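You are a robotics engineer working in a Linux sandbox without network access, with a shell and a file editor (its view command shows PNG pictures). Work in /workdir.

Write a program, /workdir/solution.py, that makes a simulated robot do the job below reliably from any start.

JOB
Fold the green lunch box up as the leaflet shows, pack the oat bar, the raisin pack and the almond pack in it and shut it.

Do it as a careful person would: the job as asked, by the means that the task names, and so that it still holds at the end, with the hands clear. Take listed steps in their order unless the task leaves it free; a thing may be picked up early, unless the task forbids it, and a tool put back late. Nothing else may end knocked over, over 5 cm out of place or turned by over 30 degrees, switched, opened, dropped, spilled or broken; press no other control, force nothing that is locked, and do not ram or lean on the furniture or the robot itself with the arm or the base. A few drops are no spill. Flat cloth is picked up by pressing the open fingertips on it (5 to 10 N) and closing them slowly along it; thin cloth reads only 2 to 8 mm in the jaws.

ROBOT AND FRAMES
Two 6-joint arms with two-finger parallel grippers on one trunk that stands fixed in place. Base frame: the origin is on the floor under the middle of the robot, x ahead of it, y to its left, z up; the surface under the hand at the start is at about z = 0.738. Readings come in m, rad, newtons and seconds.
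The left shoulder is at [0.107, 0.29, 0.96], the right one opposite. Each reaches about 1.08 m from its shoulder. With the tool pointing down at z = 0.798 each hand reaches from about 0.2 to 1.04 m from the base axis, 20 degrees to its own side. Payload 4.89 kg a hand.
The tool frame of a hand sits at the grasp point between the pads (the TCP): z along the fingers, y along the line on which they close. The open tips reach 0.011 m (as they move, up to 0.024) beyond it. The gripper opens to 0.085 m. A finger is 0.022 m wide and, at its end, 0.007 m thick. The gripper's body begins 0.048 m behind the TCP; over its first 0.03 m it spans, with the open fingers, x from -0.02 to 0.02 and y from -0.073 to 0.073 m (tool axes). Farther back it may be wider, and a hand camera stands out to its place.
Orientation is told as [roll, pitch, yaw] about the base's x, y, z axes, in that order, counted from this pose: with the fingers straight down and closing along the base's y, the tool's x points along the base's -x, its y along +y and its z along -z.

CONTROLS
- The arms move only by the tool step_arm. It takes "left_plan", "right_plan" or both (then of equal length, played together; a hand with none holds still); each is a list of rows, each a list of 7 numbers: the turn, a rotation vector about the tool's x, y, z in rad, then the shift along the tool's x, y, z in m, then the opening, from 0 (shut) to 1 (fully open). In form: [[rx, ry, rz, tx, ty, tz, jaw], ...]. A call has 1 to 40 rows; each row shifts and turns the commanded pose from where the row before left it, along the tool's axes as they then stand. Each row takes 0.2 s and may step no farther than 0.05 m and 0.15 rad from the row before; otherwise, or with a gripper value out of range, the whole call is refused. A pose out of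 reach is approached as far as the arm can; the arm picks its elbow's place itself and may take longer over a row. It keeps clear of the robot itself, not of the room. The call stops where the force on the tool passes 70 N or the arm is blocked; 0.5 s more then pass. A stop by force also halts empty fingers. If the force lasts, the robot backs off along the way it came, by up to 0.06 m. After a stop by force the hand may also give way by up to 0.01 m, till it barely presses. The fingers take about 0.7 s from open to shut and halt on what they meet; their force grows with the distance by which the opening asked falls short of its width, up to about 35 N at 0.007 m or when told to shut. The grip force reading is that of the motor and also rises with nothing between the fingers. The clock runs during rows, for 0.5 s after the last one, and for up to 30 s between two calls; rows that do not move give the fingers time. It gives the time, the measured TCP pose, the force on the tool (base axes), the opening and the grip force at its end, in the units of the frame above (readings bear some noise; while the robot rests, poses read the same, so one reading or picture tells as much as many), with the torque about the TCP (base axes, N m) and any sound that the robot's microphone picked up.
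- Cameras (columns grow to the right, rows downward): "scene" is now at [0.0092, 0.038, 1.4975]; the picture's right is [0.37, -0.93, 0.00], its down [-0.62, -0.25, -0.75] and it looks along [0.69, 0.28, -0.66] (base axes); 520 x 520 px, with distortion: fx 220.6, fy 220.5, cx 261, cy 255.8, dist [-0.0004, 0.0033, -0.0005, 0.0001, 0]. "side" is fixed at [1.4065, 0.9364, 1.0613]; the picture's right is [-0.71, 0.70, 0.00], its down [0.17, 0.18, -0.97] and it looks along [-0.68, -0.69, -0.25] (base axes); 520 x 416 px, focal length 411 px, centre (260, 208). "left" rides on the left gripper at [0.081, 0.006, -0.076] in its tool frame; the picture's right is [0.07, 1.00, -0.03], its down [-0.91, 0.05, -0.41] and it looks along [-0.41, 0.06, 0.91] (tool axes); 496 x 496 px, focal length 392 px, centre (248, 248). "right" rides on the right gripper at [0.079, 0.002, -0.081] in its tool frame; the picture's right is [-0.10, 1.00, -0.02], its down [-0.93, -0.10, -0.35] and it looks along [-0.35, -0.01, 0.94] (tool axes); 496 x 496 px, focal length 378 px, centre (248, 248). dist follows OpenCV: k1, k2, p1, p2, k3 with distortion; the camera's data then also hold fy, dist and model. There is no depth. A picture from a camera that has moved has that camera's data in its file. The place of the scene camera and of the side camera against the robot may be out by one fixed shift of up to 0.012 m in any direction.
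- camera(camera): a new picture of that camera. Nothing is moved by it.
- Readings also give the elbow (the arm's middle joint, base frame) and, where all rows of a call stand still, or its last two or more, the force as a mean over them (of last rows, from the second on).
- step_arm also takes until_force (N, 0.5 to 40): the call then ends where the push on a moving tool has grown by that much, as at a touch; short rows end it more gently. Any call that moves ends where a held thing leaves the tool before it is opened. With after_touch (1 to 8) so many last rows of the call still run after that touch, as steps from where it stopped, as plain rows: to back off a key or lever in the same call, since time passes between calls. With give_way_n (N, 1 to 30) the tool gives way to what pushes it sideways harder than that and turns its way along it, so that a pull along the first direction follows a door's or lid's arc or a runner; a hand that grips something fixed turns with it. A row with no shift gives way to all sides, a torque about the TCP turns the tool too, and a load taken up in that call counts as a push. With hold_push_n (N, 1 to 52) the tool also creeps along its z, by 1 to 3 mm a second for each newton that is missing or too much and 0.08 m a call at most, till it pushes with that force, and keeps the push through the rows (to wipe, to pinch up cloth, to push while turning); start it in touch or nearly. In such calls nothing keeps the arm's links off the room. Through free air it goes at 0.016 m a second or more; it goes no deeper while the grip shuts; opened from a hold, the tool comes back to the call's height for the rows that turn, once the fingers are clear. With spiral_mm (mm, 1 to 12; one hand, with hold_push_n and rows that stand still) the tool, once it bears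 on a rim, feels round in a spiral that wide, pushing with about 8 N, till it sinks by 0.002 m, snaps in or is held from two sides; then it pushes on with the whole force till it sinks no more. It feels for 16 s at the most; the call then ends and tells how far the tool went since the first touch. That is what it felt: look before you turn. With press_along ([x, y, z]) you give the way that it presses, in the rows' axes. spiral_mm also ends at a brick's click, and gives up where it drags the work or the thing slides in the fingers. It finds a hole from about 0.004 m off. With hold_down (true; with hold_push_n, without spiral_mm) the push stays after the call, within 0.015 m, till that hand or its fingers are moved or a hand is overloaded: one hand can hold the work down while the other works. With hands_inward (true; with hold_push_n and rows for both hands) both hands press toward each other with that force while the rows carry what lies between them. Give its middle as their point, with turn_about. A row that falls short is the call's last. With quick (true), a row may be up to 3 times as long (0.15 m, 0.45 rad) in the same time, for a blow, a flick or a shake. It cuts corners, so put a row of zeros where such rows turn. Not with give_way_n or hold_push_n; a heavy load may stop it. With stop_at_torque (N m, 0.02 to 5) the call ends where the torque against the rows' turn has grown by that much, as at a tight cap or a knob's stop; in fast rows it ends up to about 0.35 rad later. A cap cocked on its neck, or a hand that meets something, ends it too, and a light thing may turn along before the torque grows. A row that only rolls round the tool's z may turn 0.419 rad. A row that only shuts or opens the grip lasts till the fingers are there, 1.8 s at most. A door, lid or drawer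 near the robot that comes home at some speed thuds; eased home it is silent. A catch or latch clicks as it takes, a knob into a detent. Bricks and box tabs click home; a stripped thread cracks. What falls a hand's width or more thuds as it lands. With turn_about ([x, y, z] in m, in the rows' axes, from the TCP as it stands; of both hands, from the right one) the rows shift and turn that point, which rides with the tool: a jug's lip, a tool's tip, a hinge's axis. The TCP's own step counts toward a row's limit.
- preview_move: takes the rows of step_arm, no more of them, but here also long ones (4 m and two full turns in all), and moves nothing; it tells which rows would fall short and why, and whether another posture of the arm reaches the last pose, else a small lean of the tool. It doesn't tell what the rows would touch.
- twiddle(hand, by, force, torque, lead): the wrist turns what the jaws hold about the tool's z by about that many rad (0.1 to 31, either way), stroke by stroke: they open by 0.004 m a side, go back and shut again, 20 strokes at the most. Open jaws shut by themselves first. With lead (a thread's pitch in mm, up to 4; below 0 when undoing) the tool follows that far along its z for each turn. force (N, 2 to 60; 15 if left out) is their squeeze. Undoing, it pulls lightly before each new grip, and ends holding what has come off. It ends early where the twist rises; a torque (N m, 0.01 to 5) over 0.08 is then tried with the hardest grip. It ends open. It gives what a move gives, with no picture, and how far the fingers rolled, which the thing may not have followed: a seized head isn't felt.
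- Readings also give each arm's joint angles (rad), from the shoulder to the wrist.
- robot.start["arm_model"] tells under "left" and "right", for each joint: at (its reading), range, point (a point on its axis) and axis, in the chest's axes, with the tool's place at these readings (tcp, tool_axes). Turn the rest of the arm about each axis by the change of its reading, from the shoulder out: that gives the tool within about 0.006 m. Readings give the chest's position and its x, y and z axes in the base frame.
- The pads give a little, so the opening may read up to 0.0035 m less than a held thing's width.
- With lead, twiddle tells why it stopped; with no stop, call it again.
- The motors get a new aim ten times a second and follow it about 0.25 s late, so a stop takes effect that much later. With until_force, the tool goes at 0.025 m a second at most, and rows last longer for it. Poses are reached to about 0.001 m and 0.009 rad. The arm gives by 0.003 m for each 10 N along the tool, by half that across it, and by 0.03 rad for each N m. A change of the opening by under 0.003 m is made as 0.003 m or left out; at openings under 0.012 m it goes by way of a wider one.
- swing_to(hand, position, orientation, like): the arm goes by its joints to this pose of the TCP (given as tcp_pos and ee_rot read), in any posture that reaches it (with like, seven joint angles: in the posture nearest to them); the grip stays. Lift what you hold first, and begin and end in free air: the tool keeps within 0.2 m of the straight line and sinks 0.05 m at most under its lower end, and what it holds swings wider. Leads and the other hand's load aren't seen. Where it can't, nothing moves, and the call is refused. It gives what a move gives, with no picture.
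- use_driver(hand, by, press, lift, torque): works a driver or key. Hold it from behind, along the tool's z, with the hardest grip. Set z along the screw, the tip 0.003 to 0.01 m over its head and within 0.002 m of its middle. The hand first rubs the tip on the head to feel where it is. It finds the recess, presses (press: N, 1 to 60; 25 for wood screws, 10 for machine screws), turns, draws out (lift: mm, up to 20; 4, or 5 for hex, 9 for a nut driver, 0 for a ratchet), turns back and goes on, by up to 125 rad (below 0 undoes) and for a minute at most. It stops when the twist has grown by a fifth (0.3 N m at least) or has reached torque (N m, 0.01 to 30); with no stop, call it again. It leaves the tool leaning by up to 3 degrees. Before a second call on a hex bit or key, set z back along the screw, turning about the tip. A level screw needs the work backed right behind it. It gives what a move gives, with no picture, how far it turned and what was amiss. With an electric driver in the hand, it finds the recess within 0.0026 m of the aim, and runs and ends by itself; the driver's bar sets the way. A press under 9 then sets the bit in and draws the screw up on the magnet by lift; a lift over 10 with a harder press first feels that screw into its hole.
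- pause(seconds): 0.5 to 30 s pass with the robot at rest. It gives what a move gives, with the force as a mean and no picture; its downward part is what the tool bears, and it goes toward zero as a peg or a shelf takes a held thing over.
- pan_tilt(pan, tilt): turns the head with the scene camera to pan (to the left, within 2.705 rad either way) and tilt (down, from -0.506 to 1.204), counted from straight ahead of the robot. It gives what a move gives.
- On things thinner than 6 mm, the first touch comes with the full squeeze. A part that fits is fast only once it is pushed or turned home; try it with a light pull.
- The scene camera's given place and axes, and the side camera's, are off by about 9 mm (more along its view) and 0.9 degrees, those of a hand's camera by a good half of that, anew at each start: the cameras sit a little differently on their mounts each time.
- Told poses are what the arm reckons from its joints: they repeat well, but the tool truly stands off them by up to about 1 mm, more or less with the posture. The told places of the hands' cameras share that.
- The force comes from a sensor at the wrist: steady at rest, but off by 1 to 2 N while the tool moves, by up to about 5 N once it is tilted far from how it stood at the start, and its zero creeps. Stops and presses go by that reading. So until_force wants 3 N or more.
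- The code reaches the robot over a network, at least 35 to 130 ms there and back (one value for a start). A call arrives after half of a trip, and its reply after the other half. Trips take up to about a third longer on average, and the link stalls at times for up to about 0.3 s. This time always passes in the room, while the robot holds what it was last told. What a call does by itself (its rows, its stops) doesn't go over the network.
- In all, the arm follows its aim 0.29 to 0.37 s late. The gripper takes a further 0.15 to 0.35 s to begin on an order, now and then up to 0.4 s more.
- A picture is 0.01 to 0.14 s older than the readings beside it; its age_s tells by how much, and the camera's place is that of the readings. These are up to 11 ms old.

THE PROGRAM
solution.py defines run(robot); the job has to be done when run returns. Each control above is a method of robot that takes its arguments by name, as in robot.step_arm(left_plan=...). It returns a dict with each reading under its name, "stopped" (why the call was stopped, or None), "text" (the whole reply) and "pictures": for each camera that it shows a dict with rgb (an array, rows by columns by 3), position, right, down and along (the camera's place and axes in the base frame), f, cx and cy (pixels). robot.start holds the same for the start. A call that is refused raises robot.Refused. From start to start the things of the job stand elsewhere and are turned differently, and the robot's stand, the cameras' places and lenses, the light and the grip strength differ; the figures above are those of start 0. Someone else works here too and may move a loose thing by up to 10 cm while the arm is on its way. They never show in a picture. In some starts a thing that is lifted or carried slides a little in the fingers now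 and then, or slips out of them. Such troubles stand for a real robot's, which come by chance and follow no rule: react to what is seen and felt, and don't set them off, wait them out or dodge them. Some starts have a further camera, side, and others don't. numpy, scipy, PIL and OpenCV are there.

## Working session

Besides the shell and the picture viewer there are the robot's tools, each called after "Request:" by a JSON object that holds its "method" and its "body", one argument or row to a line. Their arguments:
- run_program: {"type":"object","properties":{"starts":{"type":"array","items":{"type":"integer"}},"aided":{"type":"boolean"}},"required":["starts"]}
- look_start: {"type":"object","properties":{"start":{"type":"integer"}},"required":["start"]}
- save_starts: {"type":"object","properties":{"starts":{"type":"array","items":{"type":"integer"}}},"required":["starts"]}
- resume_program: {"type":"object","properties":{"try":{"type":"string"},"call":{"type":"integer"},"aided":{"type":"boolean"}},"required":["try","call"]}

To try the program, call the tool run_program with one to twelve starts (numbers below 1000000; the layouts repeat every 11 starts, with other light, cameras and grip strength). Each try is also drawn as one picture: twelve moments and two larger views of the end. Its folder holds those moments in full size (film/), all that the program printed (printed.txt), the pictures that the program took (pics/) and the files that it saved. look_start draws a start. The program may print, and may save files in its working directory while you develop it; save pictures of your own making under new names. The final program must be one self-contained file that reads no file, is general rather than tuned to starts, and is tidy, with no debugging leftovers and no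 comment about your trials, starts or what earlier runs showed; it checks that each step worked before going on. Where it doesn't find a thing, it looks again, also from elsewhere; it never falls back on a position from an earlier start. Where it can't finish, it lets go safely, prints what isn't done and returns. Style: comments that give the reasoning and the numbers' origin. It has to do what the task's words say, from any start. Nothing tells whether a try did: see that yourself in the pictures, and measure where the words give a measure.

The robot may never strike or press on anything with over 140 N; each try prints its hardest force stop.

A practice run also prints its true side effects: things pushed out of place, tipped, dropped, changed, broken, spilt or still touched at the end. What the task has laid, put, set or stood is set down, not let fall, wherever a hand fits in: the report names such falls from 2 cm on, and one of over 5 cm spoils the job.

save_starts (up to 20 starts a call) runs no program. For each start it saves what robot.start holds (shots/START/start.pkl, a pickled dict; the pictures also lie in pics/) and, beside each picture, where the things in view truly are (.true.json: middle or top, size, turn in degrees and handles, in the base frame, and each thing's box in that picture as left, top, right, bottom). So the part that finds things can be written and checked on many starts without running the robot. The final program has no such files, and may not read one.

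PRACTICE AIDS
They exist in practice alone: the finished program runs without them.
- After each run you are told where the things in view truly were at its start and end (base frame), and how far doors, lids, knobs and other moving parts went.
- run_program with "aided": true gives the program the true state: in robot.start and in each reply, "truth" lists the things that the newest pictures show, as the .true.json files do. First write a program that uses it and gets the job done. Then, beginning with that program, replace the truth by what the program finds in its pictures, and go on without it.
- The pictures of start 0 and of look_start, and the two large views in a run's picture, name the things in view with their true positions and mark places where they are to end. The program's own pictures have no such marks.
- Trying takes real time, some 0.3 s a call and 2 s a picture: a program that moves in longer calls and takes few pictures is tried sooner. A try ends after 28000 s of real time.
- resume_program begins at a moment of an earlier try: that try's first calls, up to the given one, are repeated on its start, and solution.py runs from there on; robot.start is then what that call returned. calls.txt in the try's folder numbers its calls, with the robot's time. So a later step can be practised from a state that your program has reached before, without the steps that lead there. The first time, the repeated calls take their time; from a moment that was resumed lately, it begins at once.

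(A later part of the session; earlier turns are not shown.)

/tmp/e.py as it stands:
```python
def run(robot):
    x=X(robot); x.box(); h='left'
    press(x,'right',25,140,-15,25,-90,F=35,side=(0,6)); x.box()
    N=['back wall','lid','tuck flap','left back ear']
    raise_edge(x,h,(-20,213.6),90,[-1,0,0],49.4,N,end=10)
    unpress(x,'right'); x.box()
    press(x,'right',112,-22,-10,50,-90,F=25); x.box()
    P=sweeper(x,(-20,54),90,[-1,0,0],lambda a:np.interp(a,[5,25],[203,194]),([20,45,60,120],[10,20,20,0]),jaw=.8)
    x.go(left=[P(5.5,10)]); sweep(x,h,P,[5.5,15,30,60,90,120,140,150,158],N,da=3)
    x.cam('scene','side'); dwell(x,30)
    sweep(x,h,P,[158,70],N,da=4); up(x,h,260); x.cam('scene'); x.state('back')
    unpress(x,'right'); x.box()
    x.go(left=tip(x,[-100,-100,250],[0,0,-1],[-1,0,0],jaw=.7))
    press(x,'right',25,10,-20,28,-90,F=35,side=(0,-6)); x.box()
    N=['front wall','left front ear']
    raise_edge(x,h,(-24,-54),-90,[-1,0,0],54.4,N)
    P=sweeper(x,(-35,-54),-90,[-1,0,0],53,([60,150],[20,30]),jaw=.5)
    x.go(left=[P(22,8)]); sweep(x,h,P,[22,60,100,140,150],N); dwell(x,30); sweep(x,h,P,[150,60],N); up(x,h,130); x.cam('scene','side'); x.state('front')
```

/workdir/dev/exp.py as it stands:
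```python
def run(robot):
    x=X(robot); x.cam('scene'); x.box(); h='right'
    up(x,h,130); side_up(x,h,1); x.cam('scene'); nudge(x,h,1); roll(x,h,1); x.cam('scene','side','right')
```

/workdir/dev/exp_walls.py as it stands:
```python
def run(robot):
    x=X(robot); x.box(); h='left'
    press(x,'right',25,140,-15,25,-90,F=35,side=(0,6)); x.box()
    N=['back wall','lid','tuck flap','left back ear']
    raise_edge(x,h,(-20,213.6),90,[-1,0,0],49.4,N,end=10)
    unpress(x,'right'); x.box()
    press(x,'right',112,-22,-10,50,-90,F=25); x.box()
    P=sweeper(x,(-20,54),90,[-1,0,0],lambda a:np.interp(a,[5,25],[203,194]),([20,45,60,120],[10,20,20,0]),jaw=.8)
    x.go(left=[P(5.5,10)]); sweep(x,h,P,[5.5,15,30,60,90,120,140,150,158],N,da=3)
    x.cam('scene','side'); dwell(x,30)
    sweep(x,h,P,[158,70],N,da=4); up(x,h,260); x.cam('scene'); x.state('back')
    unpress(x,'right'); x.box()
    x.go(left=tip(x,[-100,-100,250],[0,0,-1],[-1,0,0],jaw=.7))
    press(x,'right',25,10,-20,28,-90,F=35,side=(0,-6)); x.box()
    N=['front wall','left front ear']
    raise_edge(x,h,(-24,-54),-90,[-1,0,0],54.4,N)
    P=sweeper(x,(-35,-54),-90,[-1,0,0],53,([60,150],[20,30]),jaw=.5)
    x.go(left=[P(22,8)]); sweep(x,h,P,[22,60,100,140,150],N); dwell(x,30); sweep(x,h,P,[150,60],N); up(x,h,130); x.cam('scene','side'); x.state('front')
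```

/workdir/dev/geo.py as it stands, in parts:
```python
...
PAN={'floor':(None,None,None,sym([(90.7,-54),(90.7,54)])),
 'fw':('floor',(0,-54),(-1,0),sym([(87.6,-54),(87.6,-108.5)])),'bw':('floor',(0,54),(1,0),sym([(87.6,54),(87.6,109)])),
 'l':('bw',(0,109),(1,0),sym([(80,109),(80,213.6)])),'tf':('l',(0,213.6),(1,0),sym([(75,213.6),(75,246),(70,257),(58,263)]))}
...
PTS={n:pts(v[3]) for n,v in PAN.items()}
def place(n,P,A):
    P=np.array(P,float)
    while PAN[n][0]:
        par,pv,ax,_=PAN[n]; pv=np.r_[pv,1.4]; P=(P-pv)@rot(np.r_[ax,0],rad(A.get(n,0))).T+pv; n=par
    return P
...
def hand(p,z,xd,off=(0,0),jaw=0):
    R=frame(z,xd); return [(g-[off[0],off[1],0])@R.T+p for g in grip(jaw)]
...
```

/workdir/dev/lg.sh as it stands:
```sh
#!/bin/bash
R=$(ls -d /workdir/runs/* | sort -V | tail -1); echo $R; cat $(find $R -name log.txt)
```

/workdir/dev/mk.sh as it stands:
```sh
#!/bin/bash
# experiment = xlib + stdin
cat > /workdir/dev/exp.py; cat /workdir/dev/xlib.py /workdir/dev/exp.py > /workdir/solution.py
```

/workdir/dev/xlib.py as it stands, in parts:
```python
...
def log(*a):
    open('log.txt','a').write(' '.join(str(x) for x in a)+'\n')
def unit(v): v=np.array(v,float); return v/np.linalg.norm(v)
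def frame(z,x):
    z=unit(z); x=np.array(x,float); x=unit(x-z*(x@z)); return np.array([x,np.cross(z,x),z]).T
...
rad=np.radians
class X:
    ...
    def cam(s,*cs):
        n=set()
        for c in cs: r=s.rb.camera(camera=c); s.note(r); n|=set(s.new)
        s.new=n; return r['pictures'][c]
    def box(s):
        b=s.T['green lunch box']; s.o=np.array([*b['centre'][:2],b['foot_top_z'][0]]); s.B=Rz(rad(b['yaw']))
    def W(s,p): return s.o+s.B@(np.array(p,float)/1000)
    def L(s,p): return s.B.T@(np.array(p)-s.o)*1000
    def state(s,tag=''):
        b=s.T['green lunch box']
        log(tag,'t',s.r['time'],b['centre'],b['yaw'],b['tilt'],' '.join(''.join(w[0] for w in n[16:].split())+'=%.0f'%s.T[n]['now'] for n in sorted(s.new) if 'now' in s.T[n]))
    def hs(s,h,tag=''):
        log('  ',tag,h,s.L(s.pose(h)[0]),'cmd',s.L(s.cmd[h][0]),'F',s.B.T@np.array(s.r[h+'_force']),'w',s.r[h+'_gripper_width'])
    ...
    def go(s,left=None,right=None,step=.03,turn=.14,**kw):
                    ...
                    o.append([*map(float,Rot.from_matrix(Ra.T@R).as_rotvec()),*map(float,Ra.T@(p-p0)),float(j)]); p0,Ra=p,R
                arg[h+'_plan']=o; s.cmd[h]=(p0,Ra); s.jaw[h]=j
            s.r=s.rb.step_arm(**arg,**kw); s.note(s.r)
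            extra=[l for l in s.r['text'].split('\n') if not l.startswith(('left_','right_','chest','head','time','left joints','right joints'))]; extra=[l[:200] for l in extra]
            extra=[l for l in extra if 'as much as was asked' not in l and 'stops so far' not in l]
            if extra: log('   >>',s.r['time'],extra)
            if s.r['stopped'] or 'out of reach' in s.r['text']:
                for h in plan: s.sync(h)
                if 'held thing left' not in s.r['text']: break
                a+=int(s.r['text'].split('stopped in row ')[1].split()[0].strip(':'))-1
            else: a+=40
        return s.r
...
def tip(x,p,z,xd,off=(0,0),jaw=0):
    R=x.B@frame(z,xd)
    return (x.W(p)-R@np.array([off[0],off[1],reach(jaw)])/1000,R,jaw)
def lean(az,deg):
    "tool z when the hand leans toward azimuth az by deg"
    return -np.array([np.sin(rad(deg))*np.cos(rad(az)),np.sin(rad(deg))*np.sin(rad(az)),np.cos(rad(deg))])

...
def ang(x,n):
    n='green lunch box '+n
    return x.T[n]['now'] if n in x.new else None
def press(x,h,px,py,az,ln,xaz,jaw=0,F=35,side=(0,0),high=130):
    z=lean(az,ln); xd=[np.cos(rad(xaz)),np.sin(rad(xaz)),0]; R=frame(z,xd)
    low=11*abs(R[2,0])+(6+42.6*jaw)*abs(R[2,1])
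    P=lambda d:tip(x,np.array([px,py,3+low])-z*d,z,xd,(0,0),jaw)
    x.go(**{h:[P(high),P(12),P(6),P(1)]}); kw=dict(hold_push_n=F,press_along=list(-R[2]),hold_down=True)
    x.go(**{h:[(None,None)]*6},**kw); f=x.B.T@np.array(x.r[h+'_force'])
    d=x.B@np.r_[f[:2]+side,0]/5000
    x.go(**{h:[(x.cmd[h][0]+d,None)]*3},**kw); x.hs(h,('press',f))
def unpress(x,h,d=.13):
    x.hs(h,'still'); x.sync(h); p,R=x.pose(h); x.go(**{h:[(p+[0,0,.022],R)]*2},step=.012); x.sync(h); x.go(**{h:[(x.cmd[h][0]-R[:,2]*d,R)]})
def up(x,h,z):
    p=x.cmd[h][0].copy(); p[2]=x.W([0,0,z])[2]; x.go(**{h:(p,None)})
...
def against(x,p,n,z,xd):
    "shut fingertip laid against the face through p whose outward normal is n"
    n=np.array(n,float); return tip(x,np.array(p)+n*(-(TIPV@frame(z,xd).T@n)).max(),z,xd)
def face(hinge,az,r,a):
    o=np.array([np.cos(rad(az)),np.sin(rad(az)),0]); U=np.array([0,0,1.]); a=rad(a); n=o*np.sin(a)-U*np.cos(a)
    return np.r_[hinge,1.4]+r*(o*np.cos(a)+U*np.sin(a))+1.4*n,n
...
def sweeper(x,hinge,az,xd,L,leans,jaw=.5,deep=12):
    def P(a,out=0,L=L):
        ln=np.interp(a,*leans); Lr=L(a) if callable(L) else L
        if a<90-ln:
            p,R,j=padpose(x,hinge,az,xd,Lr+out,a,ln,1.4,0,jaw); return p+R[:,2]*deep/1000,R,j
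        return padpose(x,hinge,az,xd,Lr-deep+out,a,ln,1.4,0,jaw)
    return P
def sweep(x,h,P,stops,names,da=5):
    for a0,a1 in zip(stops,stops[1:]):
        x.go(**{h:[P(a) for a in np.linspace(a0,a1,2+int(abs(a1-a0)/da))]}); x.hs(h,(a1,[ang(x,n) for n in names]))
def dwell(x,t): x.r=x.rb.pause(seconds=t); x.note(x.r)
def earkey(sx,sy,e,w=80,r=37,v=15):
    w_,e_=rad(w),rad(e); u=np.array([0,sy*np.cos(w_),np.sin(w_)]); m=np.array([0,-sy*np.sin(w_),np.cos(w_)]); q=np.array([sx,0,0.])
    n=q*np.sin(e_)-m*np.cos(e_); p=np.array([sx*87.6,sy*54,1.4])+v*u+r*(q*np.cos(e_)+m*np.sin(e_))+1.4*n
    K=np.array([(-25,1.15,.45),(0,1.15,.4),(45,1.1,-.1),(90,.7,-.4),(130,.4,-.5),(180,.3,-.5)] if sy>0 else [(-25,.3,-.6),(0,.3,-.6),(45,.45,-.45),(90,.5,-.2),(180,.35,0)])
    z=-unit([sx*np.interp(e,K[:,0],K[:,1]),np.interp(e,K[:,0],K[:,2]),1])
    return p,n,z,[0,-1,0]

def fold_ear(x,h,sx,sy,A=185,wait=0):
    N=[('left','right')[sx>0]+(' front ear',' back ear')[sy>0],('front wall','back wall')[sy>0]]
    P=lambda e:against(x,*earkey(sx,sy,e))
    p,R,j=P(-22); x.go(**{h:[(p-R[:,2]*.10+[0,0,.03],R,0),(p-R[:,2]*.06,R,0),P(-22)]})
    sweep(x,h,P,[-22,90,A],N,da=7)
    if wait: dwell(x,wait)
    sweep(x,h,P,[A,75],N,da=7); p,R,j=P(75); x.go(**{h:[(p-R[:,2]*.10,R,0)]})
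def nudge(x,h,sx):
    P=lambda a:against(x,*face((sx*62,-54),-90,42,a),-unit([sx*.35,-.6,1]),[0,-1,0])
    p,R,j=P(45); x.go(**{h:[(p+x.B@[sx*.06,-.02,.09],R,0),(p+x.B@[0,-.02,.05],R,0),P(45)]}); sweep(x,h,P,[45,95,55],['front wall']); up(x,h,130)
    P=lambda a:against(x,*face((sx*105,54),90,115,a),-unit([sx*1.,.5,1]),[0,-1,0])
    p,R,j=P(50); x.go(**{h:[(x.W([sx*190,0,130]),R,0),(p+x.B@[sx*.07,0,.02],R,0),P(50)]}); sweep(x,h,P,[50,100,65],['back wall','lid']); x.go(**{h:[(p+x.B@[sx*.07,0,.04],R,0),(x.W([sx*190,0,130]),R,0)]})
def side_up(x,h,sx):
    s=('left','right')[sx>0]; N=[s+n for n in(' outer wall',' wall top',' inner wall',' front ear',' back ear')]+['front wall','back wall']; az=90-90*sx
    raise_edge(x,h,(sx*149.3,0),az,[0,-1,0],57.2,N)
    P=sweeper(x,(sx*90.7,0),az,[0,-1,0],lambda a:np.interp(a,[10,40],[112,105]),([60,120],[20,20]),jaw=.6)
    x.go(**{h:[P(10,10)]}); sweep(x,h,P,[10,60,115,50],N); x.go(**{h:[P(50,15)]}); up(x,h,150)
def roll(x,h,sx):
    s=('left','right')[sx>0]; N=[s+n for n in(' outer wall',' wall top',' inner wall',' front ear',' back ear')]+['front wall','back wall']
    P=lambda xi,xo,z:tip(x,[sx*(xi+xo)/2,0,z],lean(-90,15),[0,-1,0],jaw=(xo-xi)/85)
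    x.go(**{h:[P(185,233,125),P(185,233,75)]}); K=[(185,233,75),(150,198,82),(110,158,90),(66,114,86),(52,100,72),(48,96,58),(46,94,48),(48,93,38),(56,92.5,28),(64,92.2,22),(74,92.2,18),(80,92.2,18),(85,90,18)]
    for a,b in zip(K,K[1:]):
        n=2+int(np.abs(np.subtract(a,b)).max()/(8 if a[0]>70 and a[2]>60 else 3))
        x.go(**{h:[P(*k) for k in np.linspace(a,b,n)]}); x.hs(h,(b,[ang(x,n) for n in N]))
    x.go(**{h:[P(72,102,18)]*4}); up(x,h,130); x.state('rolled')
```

View /tmp/m.png

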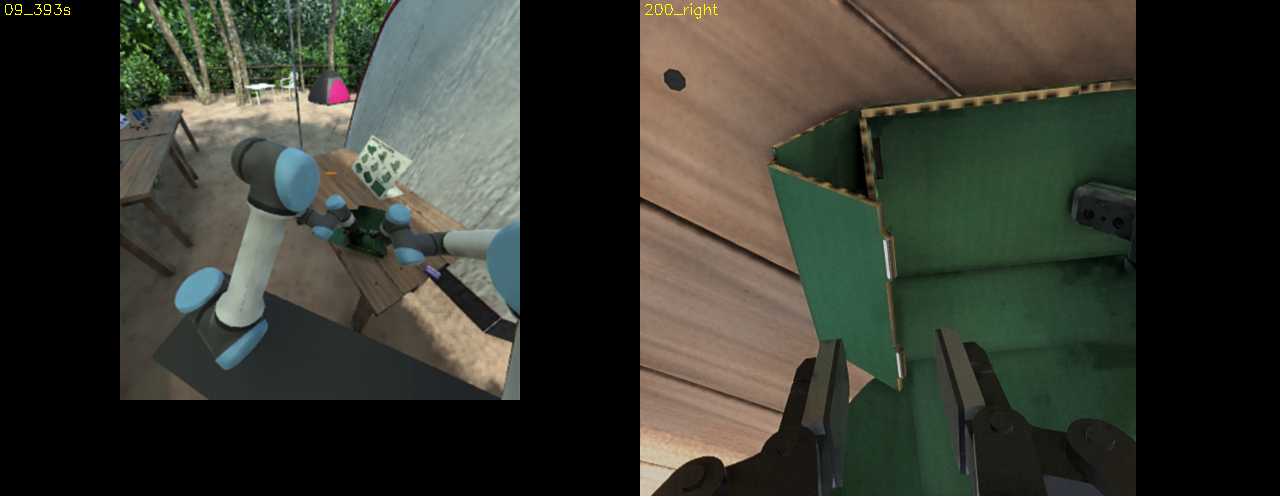

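```bash
cd /workdir; cat > /tmp/g.py <<'EOF'
import sys; sys.path.insert(0,'/workdir/dev')
from geo import *
import itertools
def cloud(A): return np.vstack([place(n,PTS[n][::3],A) for n in PAN if n!='floor'])
base={'bw':92,'fw':92,'l':11,'tf':26,'lbe':92,'lfe':92,'rbe':92,'rfe':92}
C=np.vstack([cloud({**base,'low':46,'lwt':7,'liw':17}),cloud({**base,'low':90,'lwt':90,'liw':90})]+[cloud({**base,'row':94,'rwt':a/2,'riw':a/2}) for a in(40,70,100,130)]); C=C[C[:,2]>5]
T1=cKDTree(C)
O=[]
for xi,xo,z in[(66,114,86),(52,100,72),(46,94,48),(56,92.5,28),(74,92,18)]: O+=hand([(xi+xo)/2,0,z],lean(-90,15),[0,-1,0],jaw=round((xo-xi)/85,2))
O+=hand([50,0,87],lean(0,20),[0,-1,0],(0,42.6*.4*np.sign(frame(lean(0,20),[0,-1,0])[0,1])),jaw=.4)
for sy in(1,-1):
    p,n,z,xd=earkey(1,sy,180); O+=hand(p+n*11,z,xd)
T2=cKDTree(np.vstack(O)[::2])
res=[]
for x0,y0,ln,az,xa in itertools.product((-15,-25,-35,-45),(0,),(15,22,30),(-160,-140,-120),(-90,-120,-150,-180,150)):
    H=np.vstack(hand([x0,y0,8],lean(az,ln),[np.cos(rad(xa)),np.sin(rad(xa)),0]))[::4]
    a,b=T1.query(H,distance_upper_bound=40)[0].min(),T2.query(H,distance_upper_bound=60)[0].min(); res.append((round(min(a,b*.7),1),round(a),round(b) if b<99 else 99,x0,y0,ln,az,xa))
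for r in sorted(res)[::-1][:10]: print(r)
EOF
time python3 /tmp/g.py
```

```text
(np.float64(2.3), 2, 14, -15, 0, 22, -140, -150)
(np.float64(2.3), 2, 10, -25, 0, 22, -120, -120)
(np.float64(2.2), 2, 23, -25, 0, 22, -140, -150)
(np.float64(2.1), 4, 3, -15, 0, 22, -140, -120)
(np.float64(1.7), 2, 8, -15, 0, 30, -120, -120)
(np.float64(1.4), 1, 23, -35, 0, 22, -120, -150)
(np.float64(1.2), 1, 26, -35, 0, 30, -120, -120)
(np.float64(1.2), 1, 14, -35, 0, 15, -120, -150)
(np.float64(1.2), 1, 6, -25, 0, 22, -140, -120)
(np.float64(1.2), 1, 4, -25, 0, 15, -120, -150)
real	0m9.995s
user	0m10.026s
sys	0m0.066s
```

```bash
cd /workdir && cat > /tmp/g2.py <<'EOF'
exec(open('/tmp/g.py').read().split('res=[]')[0])
def cl(A): return np.vstack([place(n,PTS[n][::3],A) for n in PAN if n not in('floor','fw')])
C=np.vstack([cl({**base,'low':a,'lwt':7,'liw':17}) for a in(30,40,50)]+[cl({**base,'low':90,'lwt':90,'liw':90})]); T3=cKDTree(C[C[:,2]>5])
res=[]
for x0,z0,ln in itertools.product((-25,-35,-45,-55,-65),(18,25,30),(0,8,15,22)):
    H=np.vstack(hand([x0,-54,z0],lean(180,ln),[-1,0,0]))[::4]
    a,b=T3.query(H,distance_upper_bound=40)[0].min(),T2.query(H,distance_upper_bound=90)[0].min(); res.append((round(min(a,b*.4),1),round(a),round(b) if b<99 else 99,x0,z0,ln))
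for r in sorted(res)[::-1][:8]: print(*r)
C=np.vstack([cloud({**base,'bw':w,'fw':w,'low':46,'lwt':7,'liw':17}) for w in(62,75,86)]); T3=cKDTree(C[C[:,2]>5])
z=lean(0,25); S=cKDTree(np.vstack(hand([72,0,95],z,[0,-1,0],(0,42.6*.25*np.sign(frame(z,[0,-1,0])[0,1])),jaw=.25)))
res=[]
for x0,y0,ln,az in itertools.product((0,-10,-20),(0,8),(8,12,16,20),(-160,-140,-120)):
    H=np.vstack(hand([x0,y0,6],lean(az,ln),[0,-1,0]))[::4]
    a,b=T3.query(H,distance_upper_bound=40)[0].min(),S.query(H,distance_upper_bound=90)[0].min(); res.append((round(min(a,b*.4),1),round(a),round(b) if b<99 else 99,x0,y0,ln,az))
for r in sorted(res)[::-1][:6]: print(*r)
EOF
python3 /tmp/g2.py
```

```text
9.8 10 24 -45 30 8
9.4 9 34 -55 30 8
8.2 12 21 -55 30 0
8.2 12 21 -55 25 0
8.2 10 21 -55 18 0
7.6 8 30 -65 30 0
6.4 9 16 -35 30 8
5.8 6 30 -65 25 0
7.1 10 18 -20 8 16 -120
7.1 9 18 -20 0 16 -120
6.3 13 16 -20 0 12 -120
5.8 6 22 -20 8 16 -140
5.8 6 21 -20 0 20 -120
5.8 6 17 -10 8 20 -140
```

```bash
cd /workdir && python3 - <<'EOF'
s=open('/workdir/dev/xlib.py').read()
a=s.index('def nudge('); b=s.index('def side_up(')
s=s[:a]+'''def push_back(x,h,sx,a0,A,wait=0):
    P=lambda a:against(x,*face((sx*30,54),90,40,a),-unit([sx*.3,np.interp(a,[55,90,150],[1.4,.75,0]),1]),[sx*.3,-1,0])
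    p,R,j=P(a0); q=p-R[:,2]*.09
    x.go(**{h:[(x.W([sx*200,120,150]),None,0),(x.W([sx*200,170,130]),R,0),(q+x.B@[0,.03,0],R,0),P(a0)]}); N=['back wall','lid','right back ear']; sweep(x,h,P,[a0,A],N)
    if wait: dwell(x,wait)
    sweep(x,h,P,[A,a0],N); x.go(**{h:[(q+x.B@[0,.03,0],R,0),(x.W([sx*200,170,130]),R,0),(x.W([sx*200,60,150]),x.B@frame([0,0,-1],[sx,-1,0]),0)]})
def pinch(x,h,sx):
    P=lambda z,j,y=-54:tip(x,[sx*52,y,z],lean(90-90*sx,7),[sx,0,0],jaw=j)
    x.go(**{h:[P(150,.5,-75),P(70,.5,-66),P(28,.5,-66),P(28,.3,-60),P(28,.15),P(28,0),P(28,0),P(28,0)]}); x.hs(h,'pinch')
def unpinch(x,h,sx):
    x.go(**{h:[(None,None,.3)]*4}); up(x,h,170); x.go(**{h:(x.W([sx*200,-40,170]),x.B@frame([0,0,-1],[0,-1,0]))})
'''+s[b:]
s=s.replace("""    x.go(**{h:[P(10,10)]}); sweep(x,h,P,[10,60,115,50],N)""","""    x.go(**{h:[P(10,10)]}); sweep(x,h,P,[10,50],N); P=sweeper(x,(sx*90.7,0),az,[0,-1,0],105,([60,120],[20,28]),jaw=.25); sweep(x,h,P,[50,104,50],N)""")
open('/workdir/dev/xlib.py','w').write(s)
w=open('/workdir/dev/exp_walls.py').read()
w=w.replace("[5.5,15,30,60,90,120,140,150,158]","[5.5,152]").replace("x.cam('scene','side'); dwell(x,30)\n    sweep(x,h,P,[158,70]","sweep(x,h,P,[152,65]").replace("x.state('back')","push_back(x,h,-1,60,156,30); x.state('back')")
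w=w.replace("[22,60,100,140,150]","[22,156]").replace("[150,60]","[156,60]")
w+='''    x.box(); x.go(left=(x.W([-170,-40,120]),None,0))
    fold_ear(x,h,-1,1); fold_ear(x,h,-1,-1); x.cam('scene'); x.state()
    unpress(x,'right'); x.go(right=(x.W([170,-40,120]),None,0)); x.state()
    pinch(x,'left',-1); x.box(); h='right'; x.state()
    fold_ear(x,h,1,1); fold_ear(x,h,1,-1); x.go(right=(x.W([200,-40,150]),None,0)); unpinch(x,'left',-1); x.cam('scene'); x.state(); x.box()
    press(x,'left',-20,5,-125,16,-90,F=30,side=(3,0)); x.box(); side_up(x,'right',1); unpress(x,'left'); x.go(left=(x.W([-200,-40,150]),None,0)); x.state(); x.box()
    press(x,'right',20,5,-55,16,-90,F=30,side=(-3,0)); x.box(); side_up(x,'left',-1); unpress(x,'right'); x.state(); x.box()
    pinch(x,'right',1); x.box(); push_back(x,'left',-1,55,96); roll(x,'left',-1); x.cam('scene','left')
'''
open('/tmp/e.py','w').write(w)
EOF
dev/mk.sh < /tmp/e.py
```

```text
(no output)
```

Request:
{"method": "resume_program", "body": {
  "try": "015_start0",
  "call": 40,
  "aided": true
}}

```text
start 0: the program ran to its end; ended at 436 s after 129 calls; force stops 0; side effects: none; picture: runs/027_start0/film.png
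truly, at the start (base frame, m): green lunch box middle [0.788, 0.311, 0.739], turned -148.0 degrees; oat bar middle [1.1, 0.37, 0.746], turned -80.0 degrees; green lunch box inside top [0.79, 0.307, 0.741], turned -148.0 degrees; raisin pack middle [0.569, 0.049, 0.745], turned 63.0 degrees; almond pack middle [0.989, 0.563, 0.745], turned -96.0 degrees; green lunch box right front ear middle [0.652, 0.32, 0.739], turned to 0.0 degrees (shut 90.0, open 0.0); green lunch box right inner wall middle [0.636, 0.216, 0.739], turned to -0.0 degrees (shut 90.0, open 0.0); green lunch box right wall top middle [0.662, 0.232, 0.739], turned to -0.0 degrees (shut 90.0, open 0.0); green lunch box front wall middle [0.745, 0.38, 0.739], turned to -0.0 degrees (shut 90.0, open 0.0); green lunch box right outer wall middle [0.688, 0.248, 0.739], turned to 0.0 degrees (shut 90.0, open 0.0); green lunch box right back ear middle [0.737, 0.184, 0.739], turned to -0.0 degrees (shut 90.0, open 0.0); green lunch box right lid wing middle [0.79, 0.12, 0.739], turned to 0.0 degrees (shut 90.0, open 0.0); green lunch box left front ear middle [0.84, 0.438, 0.739], turned to 0.0 degrees (shut 90.0, open 0.0)
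truly, at the end (base frame, m): green lunch box middle [0.453, -0.012, 0.74], turned -55.0 degrees; oat bar middle [1.1, 0.37, 0.746], turned -80.0 degrees; green lunch box inside top [0.457, -0.01, 0.741], turned -55.0 degrees; raisin pack middle [0.501, -0.3, 0.745], turned 63.0 degrees; almond pack middle [0.989, 0.563, 0.745], turned -96.0 degrees; green lunch box left lid wing middle [0.491, 0.135, 0.822], turned to 0.1 degrees (shut 90.0, open 0.0); green lunch box right outer wall middle [0.517, -0.105, 0.757], turned to 36.9 degrees (shut 90.0, open 0.0); green lunch box right wall top middle [0.531, -0.124, 0.776], turned to 19.6 degrees (shut 90.0, open 0.0); green lunch box front wall middle [0.386, -0.058, 0.74], turned to 0.1 degrees (shut 90.0, open 0.0); green lunch box back wall middle [0.516, 0.031, 0.756], turned to 35.7 degrees (shut 90.0, open 0.0); green lunch box right front ear middle [0.45, -0.149, 0.741], turned to 1.1 degrees (shut 90.0, open 0.0); green lunch box right inner wall middle [0.539, -0.137, 0.803], turned to 4.1 degrees (shut 90.0, open 0.0); green lunch box left inner wall middle [0.365, 0.116, 0.798], turned to 24.0 degrees (shut 90.0, open 0.0); green lunch box tuck flap middle [0.557, 0.06, 0.896], turned to 22.3 degrees (shut 90.0, open 0.0); green lunch box lid middle [0.547, 0.053, 0.822], turned to 37.7 degrees (shut 90.0, open 0.0); green lunch box right back ear middle [0.579, -0.06, 0.754], turned to -5.3 degrees (shut 90.0, open 0.0)
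truly, parts that move: green lunch box right front ear turns from 90 (shut) to 0 (open) degrees: 0 at the start, 0 to 1.2 on the way, 1.1 at the end; green lunch box right inner wall turns from 90 (shut) to 0 (open) degrees: -0 at the start, -0 to 13.3 on the way, 4.1 at the end; green lunch box right wall top turns from 90 (shut) to 0 (open) degrees: -0 at the start, -0 to 40.6 on the way, 19.6 at the end; green lunch box front wall turns from 90 (shut) to 0 (open) degrees: -0 at the start, -0 to 0.1 on the way, 0.1 at the end; green lunch box right outer wall turns from 90 (shut) to 0 (open) degrees: 0 at the start, 0 to 78.6 on the way, 36.9 at the end; green lunch box right back ear turns from 90 (shut) to 0 (open) degrees: -0 at the start, -26.8 to 0.1 on the way, -5.3 at the end; green lunch box right lid wing turns from 90 (shut) to 0 (open) degrees: 0 at the start, 0 to 14 on the way, 0.3 at the end; green lunch box left front ear turns from 90 (shut) to 0 (open) degrees: 0 at the start, 0 to 0.1 on the way, 0.1 at the end
```

```bash
cd /workdir && dev/lg.sh | grep -v -E "still|press|table dz|deep" | sed -E 's/ cmd \[[^]]*\]//; s/ +/ /g'
```

```text
/workdir/runs/027_start0
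 (62, [-0.0, 0.0, 57.6, 0.1]) left [-20.1 216.3 69.3] F [-0.3 7. 3.9] w 0.0604
raised [-0.0, 0.0, 25.5, 0.1]
 (152, [128.8, 23.4, 35.8, None]) left [ -21.9 -141.2 106.5] F [ 0.7 -0.6 1.7] w 0.0684
 (65, [63.5, 10.8, 26.5, None]) left [-21.3 106.2 192. ] F [ 0.9 -0.2 0. ] w 0.0684
 >> 111.5 ['left hand out of reach, approached as far as the arm can: row 17 (row 17: joint 3 at its end (1 is at the shoulder); short by 0.007 m and 0.122 rad)']
 (156, [141.6, 10.5, -8.3]) left [-38.1 23.8 55.6] F [-0. 9.8 14.1] w 0.0
 (60, [89.2, 10.5, -12.8]) left [-35.1 104.7 43.1] F [ 2. -1.1 1.7] w 0.0
 >> 154.0 ['left hand out of reach, approached as far as the arm can: row 1 (row 1: joint 3 at its end (1 is at the shoulder); short by 0.007 m and 0.0 rad)']
back t 154.0 [0.556, 0.003, 0.739] -92.0 0 bw=89 fw=0 lbe=-13 llw=0 l=10 rbe=-13 rfe=1 riw=0 rlw=0 row=-0 rwt=0
 (62, [0.0, 0.1]) left [-24.4 -57.8 71.6] F [-0.1 1. 0. ] w 0.0596
raised [0.0, 0.1]
 (156, [0.0, None]) left [-35.6 -10.3 49.3] F [0.3 2.6 0.7] w 0.0428
 (60, [0.0, 0.1]) left [-35.6 -66. 62.9] F [-0.5 2.3 0.4] w 0.0428
front t 225.7 [0.504, 0.025, 0.739] -67.0 0 bw=46 fw=0 lfe=0 l=74 rbe=-5 rfe=1 riw=0 rlw=11 row=1 rwt=0 tf=22
 (90, [-2.3, 25.0]) left [-111.7 12.8 40.5] F [-0.1 1.3 1.6] w 0.0
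 (185, [-2.3, 25.0]) left [-55.7 37.3 37.4] F [-0.6 1. 1.1] w 0.0
 (75, [-2.3, 25.1]) left [-124.5 18.7 39.1] F [0.5 1.3 2.1] w 0.0
 (90, [0.1, None]) left [-110.4 -25.1 42.8] F [0.1 0.9 1.3] w 0.0
 (185, [0.1, 0.0]) left [-57.4 -47.1 39.9] F [0.5 0.5 0.9] w 0.0
 (75, [0.1, None]) left [-119.6 -30.7 42.3] F [0.3 1.6 1.4] w 0.0
 t 262.2 [0.503, 0.022, 0.739] -67.0 0 bw=25 fw=0 liw=0 lwt=0 l=38 rbe=-2 rfe=1 riw=0 rlw=0 row=1 rwt=0
 t 266.5 [0.501, 0.023, 0.739] -67.0 0 lbe=-3 lfe=0 liw=0 low=0 lwt=0 rbe=-3 rfe=1 riw=0 rlw=0 row=1 rwt=0
 pinch left [-55. -54.8 50.8] F [0. 0.5 0.7] w 0.0
 t 273.1 [0.501, 0.023, 0.739] -67.0 0 bw=26 fw=0 lbe=-3 lfe=0 liw=0 low=0 lwt=0 rfe=1 riw=0 row=1 rwt=0
 (90, [-2.4, 24.9]) right [112.4 12.6 42.2] F [-0.7 -0.2 -0.6] w 0.0
 (185, [-2.4, 24.9]) right [56.3 38.2 39.6] F [-0.3 -1.1 0.6] w 0.0
 (75, [-2.4, None]) right [125. 19.6 40.9] F [-0.5 -0.5 -0.3] w 0.0
 (90, [1.1, 0.0]) right [110.3 -24.9 45. ] F [-0.3 -1. -0.6] w 0.0
 (185, [1.1, 0.0]) right [ 58.2 -46.7 41.1] F [ 0.1 0.3 -0.7] w 0.0
 (75, [1.1, 0.0]) right [119.8 -30.4 43.6] F [-0.8 -0. 0.1] w 0.0
 t 314.1 [0.493, 0.021, 0.739] -64.0 0 lbe=-2 lfe=0 liw=0 llw=0 low=0 lwt=0 rbe=-2 rfe=1 riw=0 row=0 rwt=0
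 (62, [7.7, 37.2, 12.4, 1.1, -2.3, 0.1, 25.3]) right [154.6 0.1 74.6] F [ 1.8 0.6 -0.5] w 0.0596
raised [0.7, 17.0, 4.0, 1.1, -2.3, 0.1, 25.3]
 (50, [26.1, 36.0, 11.6, 1.1, -2.3, 0.1, 25.3]) right [139. 0.2 98.1] F [ 1.9 0.3 -1.2] w 0.0516
 (104, [78.6, 40.6, 13.3, None, None, 0.1, 25.4]) right [ 71.2 0.3 119. ] F [ 1. -1.1 1.2] w 0.0216
 (50, [38.7, 20.0, 4.3, 1.1, -2.3, 0.1, 25.4]) right [154.1 -0.2 96.1] F [ 0.3 0.4 -0.5] w 0.0216
 t 350.2 [0.492, 0.021, 0.739] -64.0 0 lbe=-3 lfe=0 liw=-0 low=0 lwt=-0 rbe=-3 rfe=1 riw=4 rlw=0 row=37 rwt=20
 >> 364.3 ['stopped in row 4 (left hand): the held thing left the tool; the commanded pose is now the measured one']
 (62, [-0.1, 8.3, 52.6, 0.1, -2.4, 0.1, 26.2]) left [-154.7 -0.2 73.1] F [-6.2 -2. 9. ] w 0.0604
raised [-0.0, 0.2, 23.4, 0.1, -2.4, 0.1, 26.2]
 (50, [27.1, 8.8, 40.8, 0.1, -2.4, 0.1, 26.2]) left [-137.6 -0.4 97.9] F [-0.9 1.2 0.3] w 0.0516
 (104, [78.4, 11.1, 47.1, None, None, 0.1, 26.2]) left [-69.6 -0.2 119.4] F [-0.4 0.5 2.5] w 0.0216
 (50, [38.8, 1.7, 24.8, 0.1, -2.4, 0.1, 26.2]) left [-152.8 0.2 95.9] F [0.6 0.7 1.5] w 0.0216
 t 385.7 [0.492, 0.02, 0.739] -64.0 0 fw=0 lbe=-3 lfe=0 liw=24 llw=0 low=37 lwt=1 rfe=1 riw=4 row=37 rwt=20
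 pinch right [ 55.2 -53.5 52.7] F [ 0.7 -1. -0.4] w 0.0
 (96, [35.6, 37.7, -5.3]) left [-35.6 74.2 62.3] F [ 0.8 -1.1 1.2] w 0.0
 (55, [35.7, 37.7, -5.3]) left [-33.8 108.7 39.8] F [ 1.1 -2.6 2.6] w 0.0
 ((150, 198, 82), [None, 1.4, 24.1, None, -6.5, 0.1, 35.7]) left [-173.7 -5.7 103.3] F [-0.1 1.1 0. ] w 0.0484
 ((110, 158, 90), [36.3, 1.4, 24.1, None, -6.5, 0.1, 35.7]) left [-133.4 -6. 111.1] F [-0.3 1.2 -0.5] w 0.0484
 ((66, 114, 86), [36.3, 1.4, 24.1, None, -6.5, 0.1, 35.7]) left [-89.2 -5.9 107.9] F [-0.6 1.2 0.1] w 0.0484
 ((52, 100, 72), [36.3, 1.4, 24.1, None, -6.5, 0.1, 35.7]) left [-75.4 -5.9 94.1] F [-0.1 0.5 0.3] w 0.0484
 ((48, 96, 58), [36.3, 1.4, 24.1, None, -6.5, 0.1, 35.7]) left [-71. -5.3 80.1] F [-0.2 1.2 0.4] w 0.0484
 ((46, 94, 48), [36.3, 1.4, 24.1, None, -6.5, 0.1, 35.7]) left [-68.9 -5.3 70.6] F [-0.1 0.6 0.3] w 0.0484
 ((48, 93, 38), [36.3, 1.4, 24.1, None, -6.5, 0.1, 35.7]) left [-69.8 -5.4 60.7] F [-0.1 0.6 0.5] w 0.0452
 ((56, 92.5, 28), [36.3, 1.4, 24.1, None, -6.5, 0.1, 35.7]) left [-73.7 -5.4 52. ] F [-0.2 0.7 0.5] w 0.036
 ((64, 92.2, 22), [36.3, 1.4, 24.1, None, -6.5, 0.1, 35.7]) left [-77.4 -6.2 46.8] F [-0. 0.4 0.4] w 0.028
 ((74, 92.2, 18), [36.3, 1.4, 24.1, None, -6.5, 0.1, 35.7]) left [-82.2 -5.7 42.9] F [0.3 0.6 0.2] w 0.018
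 ((80, 92.2, 18), [36.3, 1.4, 24.1, None, -6.5, 0.1, 35.7]) left [-85.1 -5.5 42.8] F [0.3 1.2 0. ] w 0.012
 ((85, 90, 18), [36.3, 1.4, 24.1, None, -6.5, 0.1, 35.7]) left [-86.6 -6.4 43. ] F [0.1 0.9 0.3] w 0.004
rolled t 436.0 [0.453, -0.012, 0.74] -55.0 0 bw=36 fw=0 liw=24 llw=0 l=38 rbe=-5 rfe=1 riw=4 row=37 rwt=20 tf=22
```

```bash
cd /workdir && python3 - <<'EOF'
s=open('/workdir/dev/xlib.py').read()
a=s.index('def push_back('); b=s.index('def pinch(')
s=s[:a]+'''def push_back(x,h,sx,a0,A,wait=0):
    P=lambda a:against(x,*face((sx*35,54),90,40,a),-unit([sx*.4,np.interp(a,[55,90,150],[1.2,.75,0]),1]),[sx,.6,0])
    p,R,j=P(a0); W=[(x.W([sx*210,40,160]),x.B@frame([0,0,-1],[sx,0,0]),0),(p+x.B@[sx*.16,.02,.04],R,0),(p+x.B@[sx*.13,.02,0],R,0),(p+x.B@[0,.02,0],R,0)]
    x.go(**{h:[(x.W([sx*210,40,max(160,x.L(x.cmd[h][0])[2])]),None,0)]+W}); N=['back wall','lid','right back ear']; sweep(x,h,P,[a0,A],N)
    if wait: dwell(x,wait)
    sweep(x,h,P,[A,a0],N); x.go(**{h:W[::-1]})
'''+s[b:]
s=s.replace("if 'held thing left' not in s.r['text']: break","""if 'held thing left' not in s.r['text']:
                    if 'until_force' in kw: break
                    raise RuntimeError('stop')""")
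open('/workdir/dev/xlib.py','w').write(s)
w=open('/tmp/e.py').read().replace("sweep(x,h,P,[152,65]","dwell(x,10); sweep(x,h,P,[152,65]")
open('/tmp/e.py','w').write(w)
open('/workdir/dev/lg.sh','w').write('''#!/bin/bash
R=$(ls -d /workdir/runs/* | sort -V | tail -1); echo $R; tail -1 $R/calls.txt; cat $(find $R -name log.txt) | grep -v -E "still|press|table dz|deep" | sed -E 's/ cmd \\[[^]]*\\]//; s/ +/ /g'
''')
EOF
dev/mk.sh < /tmp/e.py
```

```text
(no output)
```

Request:
{"method": "resume_program", "body": {
  "try": "015_start0",
  "call": 40,
  "aided": true
}}

```text
start 0: the program ran to its end; ended at 453 s after 131 calls; force stops 0; side effects: lunch box front is still touched; picture: runs/028_start0/film.png
truly, at the start (base frame, m): green lunch box middle [0.788, 0.311, 0.739], turned -148.0 degrees; oat bar middle [1.1, 0.37, 0.746], turned -80.0 degrees; green lunch box inside top [0.79, 0.307, 0.741], turned -148.0 degrees; raisin pack middle [0.569, 0.049, 0.745], turned 63.0 degrees; almond pack middle [0.989, 0.563, 0.745], turned -96.0 degrees; green lunch box right front ear middle [0.652, 0.32, 0.739], turned to 0.0 degrees (shut 90.0, open 0.0); green lunch box right inner wall middle [0.636, 0.216, 0.739], turned to -0.0 degrees (shut 90.0, open 0.0); green lunch box right wall top middle [0.662, 0.232, 0.739], turned to -0.0 degrees (shut 90.0, open 0.0); green lunch box front wall middle [0.745, 0.38, 0.739], turned to -0.0 degrees (shut 90.0, open 0.0); green lunch box right outer wall middle [0.688, 0.248, 0.739], turned to 0.0 degrees (shut 90.0, open 0.0); green lunch box right back ear middle [0.737, 0.184, 0.739], turned to -0.0 degrees (shut 90.0, open 0.0); green lunch box right lid wing middle [0.79, 0.12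, 0.739], turned to 0.0 degrees (shut 90.0, open 0.0); green lunch box left front ear middle [0.84, 0.438, 0.739], turned to 0.0 degrees (shut 90.0, open 0.0)
truly, at the end (base frame, m): green lunch box middle [0.56, 0.003, 0.739], turned -93.0 degrees; oat bar middle [1.1, 0.37, 0.746], turned -80.0 degrees; green lunch box inside top [0.564, 0.003, 0.741], turned -93.0 degrees; raisin pack middle [0.501, -0.3, 0.745], turned 63.0 degrees; almond pack middle [0.989, 0.563, 0.745], turned -96.0 degrees; green lunch box right front ear middle [0.525, -0.082, 0.765], turned to 93.1 degrees (shut 90.0, open 0.0); green lunch box front wall middle [0.506, 0.006, 0.766], turned to 90.0 degrees (shut 90.0, open 0.0); green lunch box left lid wing middle [0.62, 0.099, 0.847], turned to 0.1 degrees (shut 90.0, open 0.0); green lunch box left wall top middle [0.565, 0.09, 0.795], turned to 72.4 degrees (shut 90.0, open 0.0); green lunch box right outer wall middle [0.554, -0.11, 0.756], turned to 37.2 degrees (shut 90.0, open 0.0); green lunch box right back ear middle [0.589, -0.086, 0.768], turned to 91.2 degrees (shut 90.0, open 0.0); green lunch box left inner wall middle [0.564, 0.087, 0.769], turned to 106.5 degrees (shut 90.0, open 0.0); green lunch box right wall top middle [0.553, -0.134, 0.775], turned to 10.8 degrees (shut 90.0, open 0.0); green lunch box left outer wall middle [0.565, 0.094, 0.767], turned to 89.8 degrees (shut 90.0, open 0.0); green lunch box left front ear middle [0.534, 0.092, 0.765], turned to 89.5 degrees (shut 90.0, open 0.0); green lunch box left back ear middle [0.598, 0.089, 0.768], turned to 89.5 degrees (shut 90.0, open 0.0)
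truly, parts that move: green lunch box right front ear turns from 90 (shut) to 0 (open) degrees: 0 at the start, -13.9 to 172 on the way, 93.1 at the end; green lunch box right inner wall turns from 90 (shut) to 0 (open) degrees: -0 at the start, -0 to 35.1 on the way, 14.5 at the end; green lunch box right wall top turns from 90 (shut) to 0 (open) degrees: -0 at the start, -0 to 26.5 on the way, 10.8 at the end; green lunch box front wall turns from 90 (shut) to 0 (open) degrees: -0 at the start, -0 to 141.4 on the way, 90 at the end; green lunch box right outer wall turns from 90 (shut) to 0 (open) degrees: 0 at the start, 0 to 79.1 on the way, 37.2 at the end; green lunch box right back ear turns from 90 (shut) to 0 (open) degrees: -0 at the start, -23.3 to 172 on the way, 91.2 at the end; green lunch box right lid wing turns from 90 (shut) to 0 (open) degrees: 0 at the start, 0 to 0.3 on the way, 0.2 at the end; green lunch box left front ear turns from 90 (shut) to 0 (open) degrees: 0 at the start, -13.9 to 172 on the way, 89.5 at the end
```

```bash
cd /workdir && dev/lg.sh
```

```text
/workdir/runs/028_start0
171 452.6 s camera
 (62, [-0.0, 0.0, 57.6, 0.1]) left [-20.1 216.3 69.3] F [-0.3 7. 3.9] w 0.0604
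raised [-0.0, 0.0, 25.5, 0.1]
 (152, [128.8, 23.4, 35.8, None]) left [ -21.9 -141.2 106.5] F [ 0.7 -0.6 1.7] w 0.0684
 (65, [70.4, 10.3, 26.2, None]) left [-20.8 106.4 192. ] F [ 0.8 -0.7 0.1] w 0.0684
 (156, [141.6, 10.3, -8.1]) left [-45. 22.5 52.3] F [ 1.9 8.9 12.5] w 0.0
 (60, [88.2, 10.3, -10.8]) left [-41.8 103.5 44.4] F [ 2.5 -1.5 1.8] w 0.0
back t 167.7 [0.557, 0.002, 0.739] -92.0 0 bw=88 fw=0 lbe=-11 liw=-0 llw=0 rbe=-11 rfe=0 riw=0 rlw=0 row=-0 rwt=0
 (62, [55.7, 0.1]) left [-23.9 -60.1 73. ] F [-1. -9.7 7.6] w 0.0616
raised [25.2, 0.1]
 (156, [140.5, -11.5]) left [-34.4 -14. 55.4] F [ -3.2 -16.6 16.8] w 0.0452
 (60, [84.3, -1.1]) left [-35.1 -63.9 62.8] F [-0.8 1.5 0.6] w 0.0428
front t 236.4 [0.559, 0.002, 0.739] -93.0 0 bw=88 fw=84 lfe=-1 llw=0 l=10 rbe=-11 rfe=-1 rlw=0 row=0 rwt=0 tf=26
 (90, [85.9, 88.5]) left [-111.9 13.8 40.9] F [-0.7 0.9 1.5] w 0.0
 (185, [172.0, 60.7]) left [-56.3 38.3 38.6] F [-2.2 -0.8 2.5] w 0.0
 (75, [91.6, 67.3]) left [-124.9 19.9 39.4] F [1.2 0.5 2.1] w 0.0
 (90, [84.8, 87.2]) left [-110.3 -24.2 43.8] F [-1.1 -0.3 0.7] w 0.0
 (185, [172.0, 60.3]) left [-57.8 -45.4 40.8] F [-1.3 2.8 2.2] w 0.0
 (75, [91.6, 67.9]) left [-119.2 -30.4 42.2] F [0.5 0.5 1.4] w 0.0
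 t 272.9 [0.558, 0.002, 0.739] -93.0 0 bw=67 fw=68 lbe=92 lfe=92 lwt=-0 l=10 rbe=-10 rfe=-1 rlw=0 row=0 rwt=0
 t 277.2 [0.557, 0.002, 0.739] -94.0 0 lbe=92 lfe=92 liw=-0 low=0 lwt=-0 rbe=-10 rfe=-1 riw=0 rlw=0 row=0 rwt=0
 pinch left [-55. -52.8 51.6] F [0.2 0.2 1.2] w 0.0028
 t 282.8 [0.561, 0.004, 0.739] -93.0 0 bw=70 fw=90 lbe=92 lfe=92 low=0 lwt=0 rfe=-1 riw=0 rlw=0 row=0 rwt=0
 (90, [84.9, 87.4]) right [112.2 13. 42.3] F [ 0.7 -0.4 0.2] w 0.0
 (185, [172.0, 65.5]) right [56.1 37.8 39.5] F [ 0.7 -2.7 0.9] w 0.0
 (75, [91.3, None]) right [124.9 19.1 40.7] F [-1.7 -1.1 0.1] w 0.0
 (90, [81.9, 89.7]) right [110.9 -24. 45.1] F [ 0.5 -1.4 0.5] w 0.0
 (185, [172.0, 90.3]) right [ 59.8 -43.4 42.7] F [6. 7.8 0.7] w 0.0
 (75, [93.1, 89.8]) right [119.7 -30.1 44.1] F [-0.8 -1.1 0. ] w 0.0
 t 324.6 [0.561, 0.004, 0.739] -93.0 0 lfe=92 liw=0 llw=0 low=0 lwt=0 rbe=91 rfe=93 riw=0 rlw=0 row=-0 rwt=0
 (62, [-0.0, 26.5, 35.1, 93.1, 91.2, 84.6, 68.9]) right [155.4 0.8 75.6] F [ 4.6 -1.9 3.2] w 0.06
raised [0.8, 9.9, 14.1, 93.1, 91.2, 84.6, 68.9]
 (50, [27.0, 21.0, 26.5, 93.1, 91.2, 84.6, 68.9]) right [139.4 0.1 97.8] F [ 1.7 0.7 -0.3] w 0.0516
 (104, [79.1, 24.8, 31.0, 93.1, 91.2, 84.6, 68.9]) right [ 70.8 0.4 118.6] F [0.5 0.3 1.5] w 0.0216
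 (50, [38.8, 11.1, 14.8, 93.1, 91.2, 84.6, 68.9]) right [153.6 0.3 96. ] F [-0.3 -0.4 0.7] w 0.0216
 t 361.4 [0.56, 0.004, 0.739] -93.0 0 lfe=92 liw=-0 llw=0 low=0 lwt=-0 rbe=91 rfe=93 riw=15 rlw=0 row=38 rwt=11
 (62, [-0.0, 14.5, 46.9, 91.5, 91.4, 84.6, 68.9]) left [-155.7 0.8 76. ] F [-5.4 -0.9 6.2] w 0.06
raised [-0.0, 4.2, 20.4, 91.5, 91.4, 84.6, 68.9]
 (50, [27.3, 12.6, 37.6, 91.5, 91.4, 84.6, 68.9]) left [-138.2 0.5 98.3] F [-1.2 1. 0.6] w 0.0516
 (104, [83.1, 12.5, 37.6, 91.5, 91.4, 84.6, 68.9]) left [-70.4 1.1 118.9] F [ 0. -0.9 2.1] w 0.0216
 (50, [41.0, 4.3, 20.7, 91.5, 91.4, 84.6, 68.9]) left [-153.3 0.9 95.4] F [ 1.1 -0. 1.1] w 0.0216
 t 396.6 [0.56, 0.004, 0.739] -93.0 0 fw=85 lbe=91 liw=21 llw=0 low=41 lwt=4 l=10 rfe=93 riw=14 rlw=0 tf=26
 pinch right [ 54.5 -54. 52.1] F [ 0.3 -0.4 0.8] w 0.0028
 (96, [91.2, 9.8, 91.2]) left [-41.8 74.2 61.4] F [ 1.5 -1.1 1.1] w 0.0
 (55, [87.8, 9.8, 91.2]) left [-40.4 109.3 40.4] F [ 2.5 -1.4 1.3] w 0.0
 ((150, 198, 82), [54.3, 5.0, 22.3, 91.5, None, 89.8, None]) left [-173.6 -4.2 102.5] F [-1. 0.3 0.7] w 0.0484
 ((110, 158, 90), [75.7, 6.0, 24.0, 91.5, 91.4, 89.8, None]) left [-133.8 -4.6 111.1] F [-1.2 0.4 0.1] w 0.048
 ((66, 114, 86), [90.5, 14.4, 38.5, 91.5, 91.4, 89.8, None]) left [-89.9 -5.2 107. ] F [-1.9 0.7 1.1] w 0.0484
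 ((52, 100, 72), [90.5, 26.4, 48.5, 91.6, 91.4, 89.9, None]) left [-75.8 -4.7 93.6] F [-2.4 1.3 2.6] w 0.0488
 ((48, 96, 58), [90.5, 42.8, 52.7, 91.6, 91.4, 89.9, None]) left [-71.6 -4.3 80.2] F [-1.6 0.8 3.1] w 0.0488
 ((46, 94, 48), [90.5, 57.1, 51.7, 91.6, 91.4, 90.0, None]) left [-69.6 -4.5 70. ] F [-1.3 0.7 2.5] w 0.0484
 ((48, 93, 38), [90.5, 67.2, 54.5, 91.6, 91.4, 89.9, 83.6]) left [-70.4 -4.8 60.8] F [-1.6 1.5 3.4] w 0.0436
 >> 439.4 ['stopped in row 5 (left hand): the held thing left the tool; the commanded pose is now the measured one']
 ((56, 92.5, 28), [90.5, 81.5, 56.6, 91.6, 91.4, 90.0, 83.6]) left [-73.7 -5.4 51.1] F [-1.8 1.2 3. ] w 0.0364
 ((64, 92.2, 22), [90.5, 88.8, 63.0, 91.6, 91.1, 90.0, None]) left [-77.6 -6. 46.5] F [-1.3 1. 3.7] w 0.028
 ((74, 92.2, 18), [89.1, 87.9, 76.0, 91.6, 90.0, 90.0, None]) left [-82.5 -5.8 45.2] F [ 1.6 -0.2 9.5] w 0.02
 >> 446.3 ['stopped in row 4 (left hand): the held thing left the tool; the commanded pose is now the measured one']
 ((80, 92.2, 18), [89.4, 71.6, 102.8, 89.5, 89.5, 90.0, None]) left [-86. -5.8 43. ] F [-0.7 0.1 5.1] w 0.0132
 ((85, 90, 18), [90.0, 70.8, 109.3, 89.6, 89.6, 90.0, None]) left [-87.5 -6.3 43.3] F [-1.9 0.4 3.1] w 0.0092
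rolled t 452.6 [0.56, 0.003, 0.739] -93.0 0 fw=90 lbe=90 lfe=90 liw=107 llw=0 low=90 lwt=72 rbe=91 rfe=93 row=37 rwt=11
```

```bash
cd /workdir && cp /tmp/e.py dev/exp_tray.py && python3 - <<'EOF'
s=open('/workdir/dev/xlib.py').read()
s=s.replace("""; x.hs(h,(b,[ang(x,n) for n in N]))
    x.go(**{h:[P(72""","""
        if b[0]>70 and b[2]<30: x.hs(h,(b,[ang(x,n) for n in N]))
    x.go(**{h:[P(72""")
s+='''
def seat(x,h,sx):
    s=('left','right')[sx>0]; N=[s+n for n in(' outer wall',' wall top',' inner wall')]
    P=lambda z:tip(x,[sx*85,-10,z],lean(-90,12),[0,-1,0],(11,0))
    x.go(**{h:[P(90),P(90),P(66)]})
    for z in(58,55,52,48): x.go(**{h:[P(z)]},step=.003); x.hs(h,(z,[ang(x,n) for n in N]))
    x.go(**{h:[P(120)]}); x.cam(h); x.state('seated')
'''
open('/workdir/dev/xlib.py','w').write(s)
EOF
dev/mk.sh <<'EOF'
def run(robot):
    x=X(robot); x.cam('scene'); x.box(); x.jaw['right']=0; log(list(x.r))
    seat(x,'left',-1); x.go(left=(x.W([-200,-40,170]),None)); unpinch(x,'right',1); x.box(); pinch(x,'left',-1); x.box(); roll(x,'right',1); seat(x,'right',1)
    x.go(right=(x.W([200,-40,170]),None)); x.cam('scene','side')
EOF
```

```text
(no output)
```

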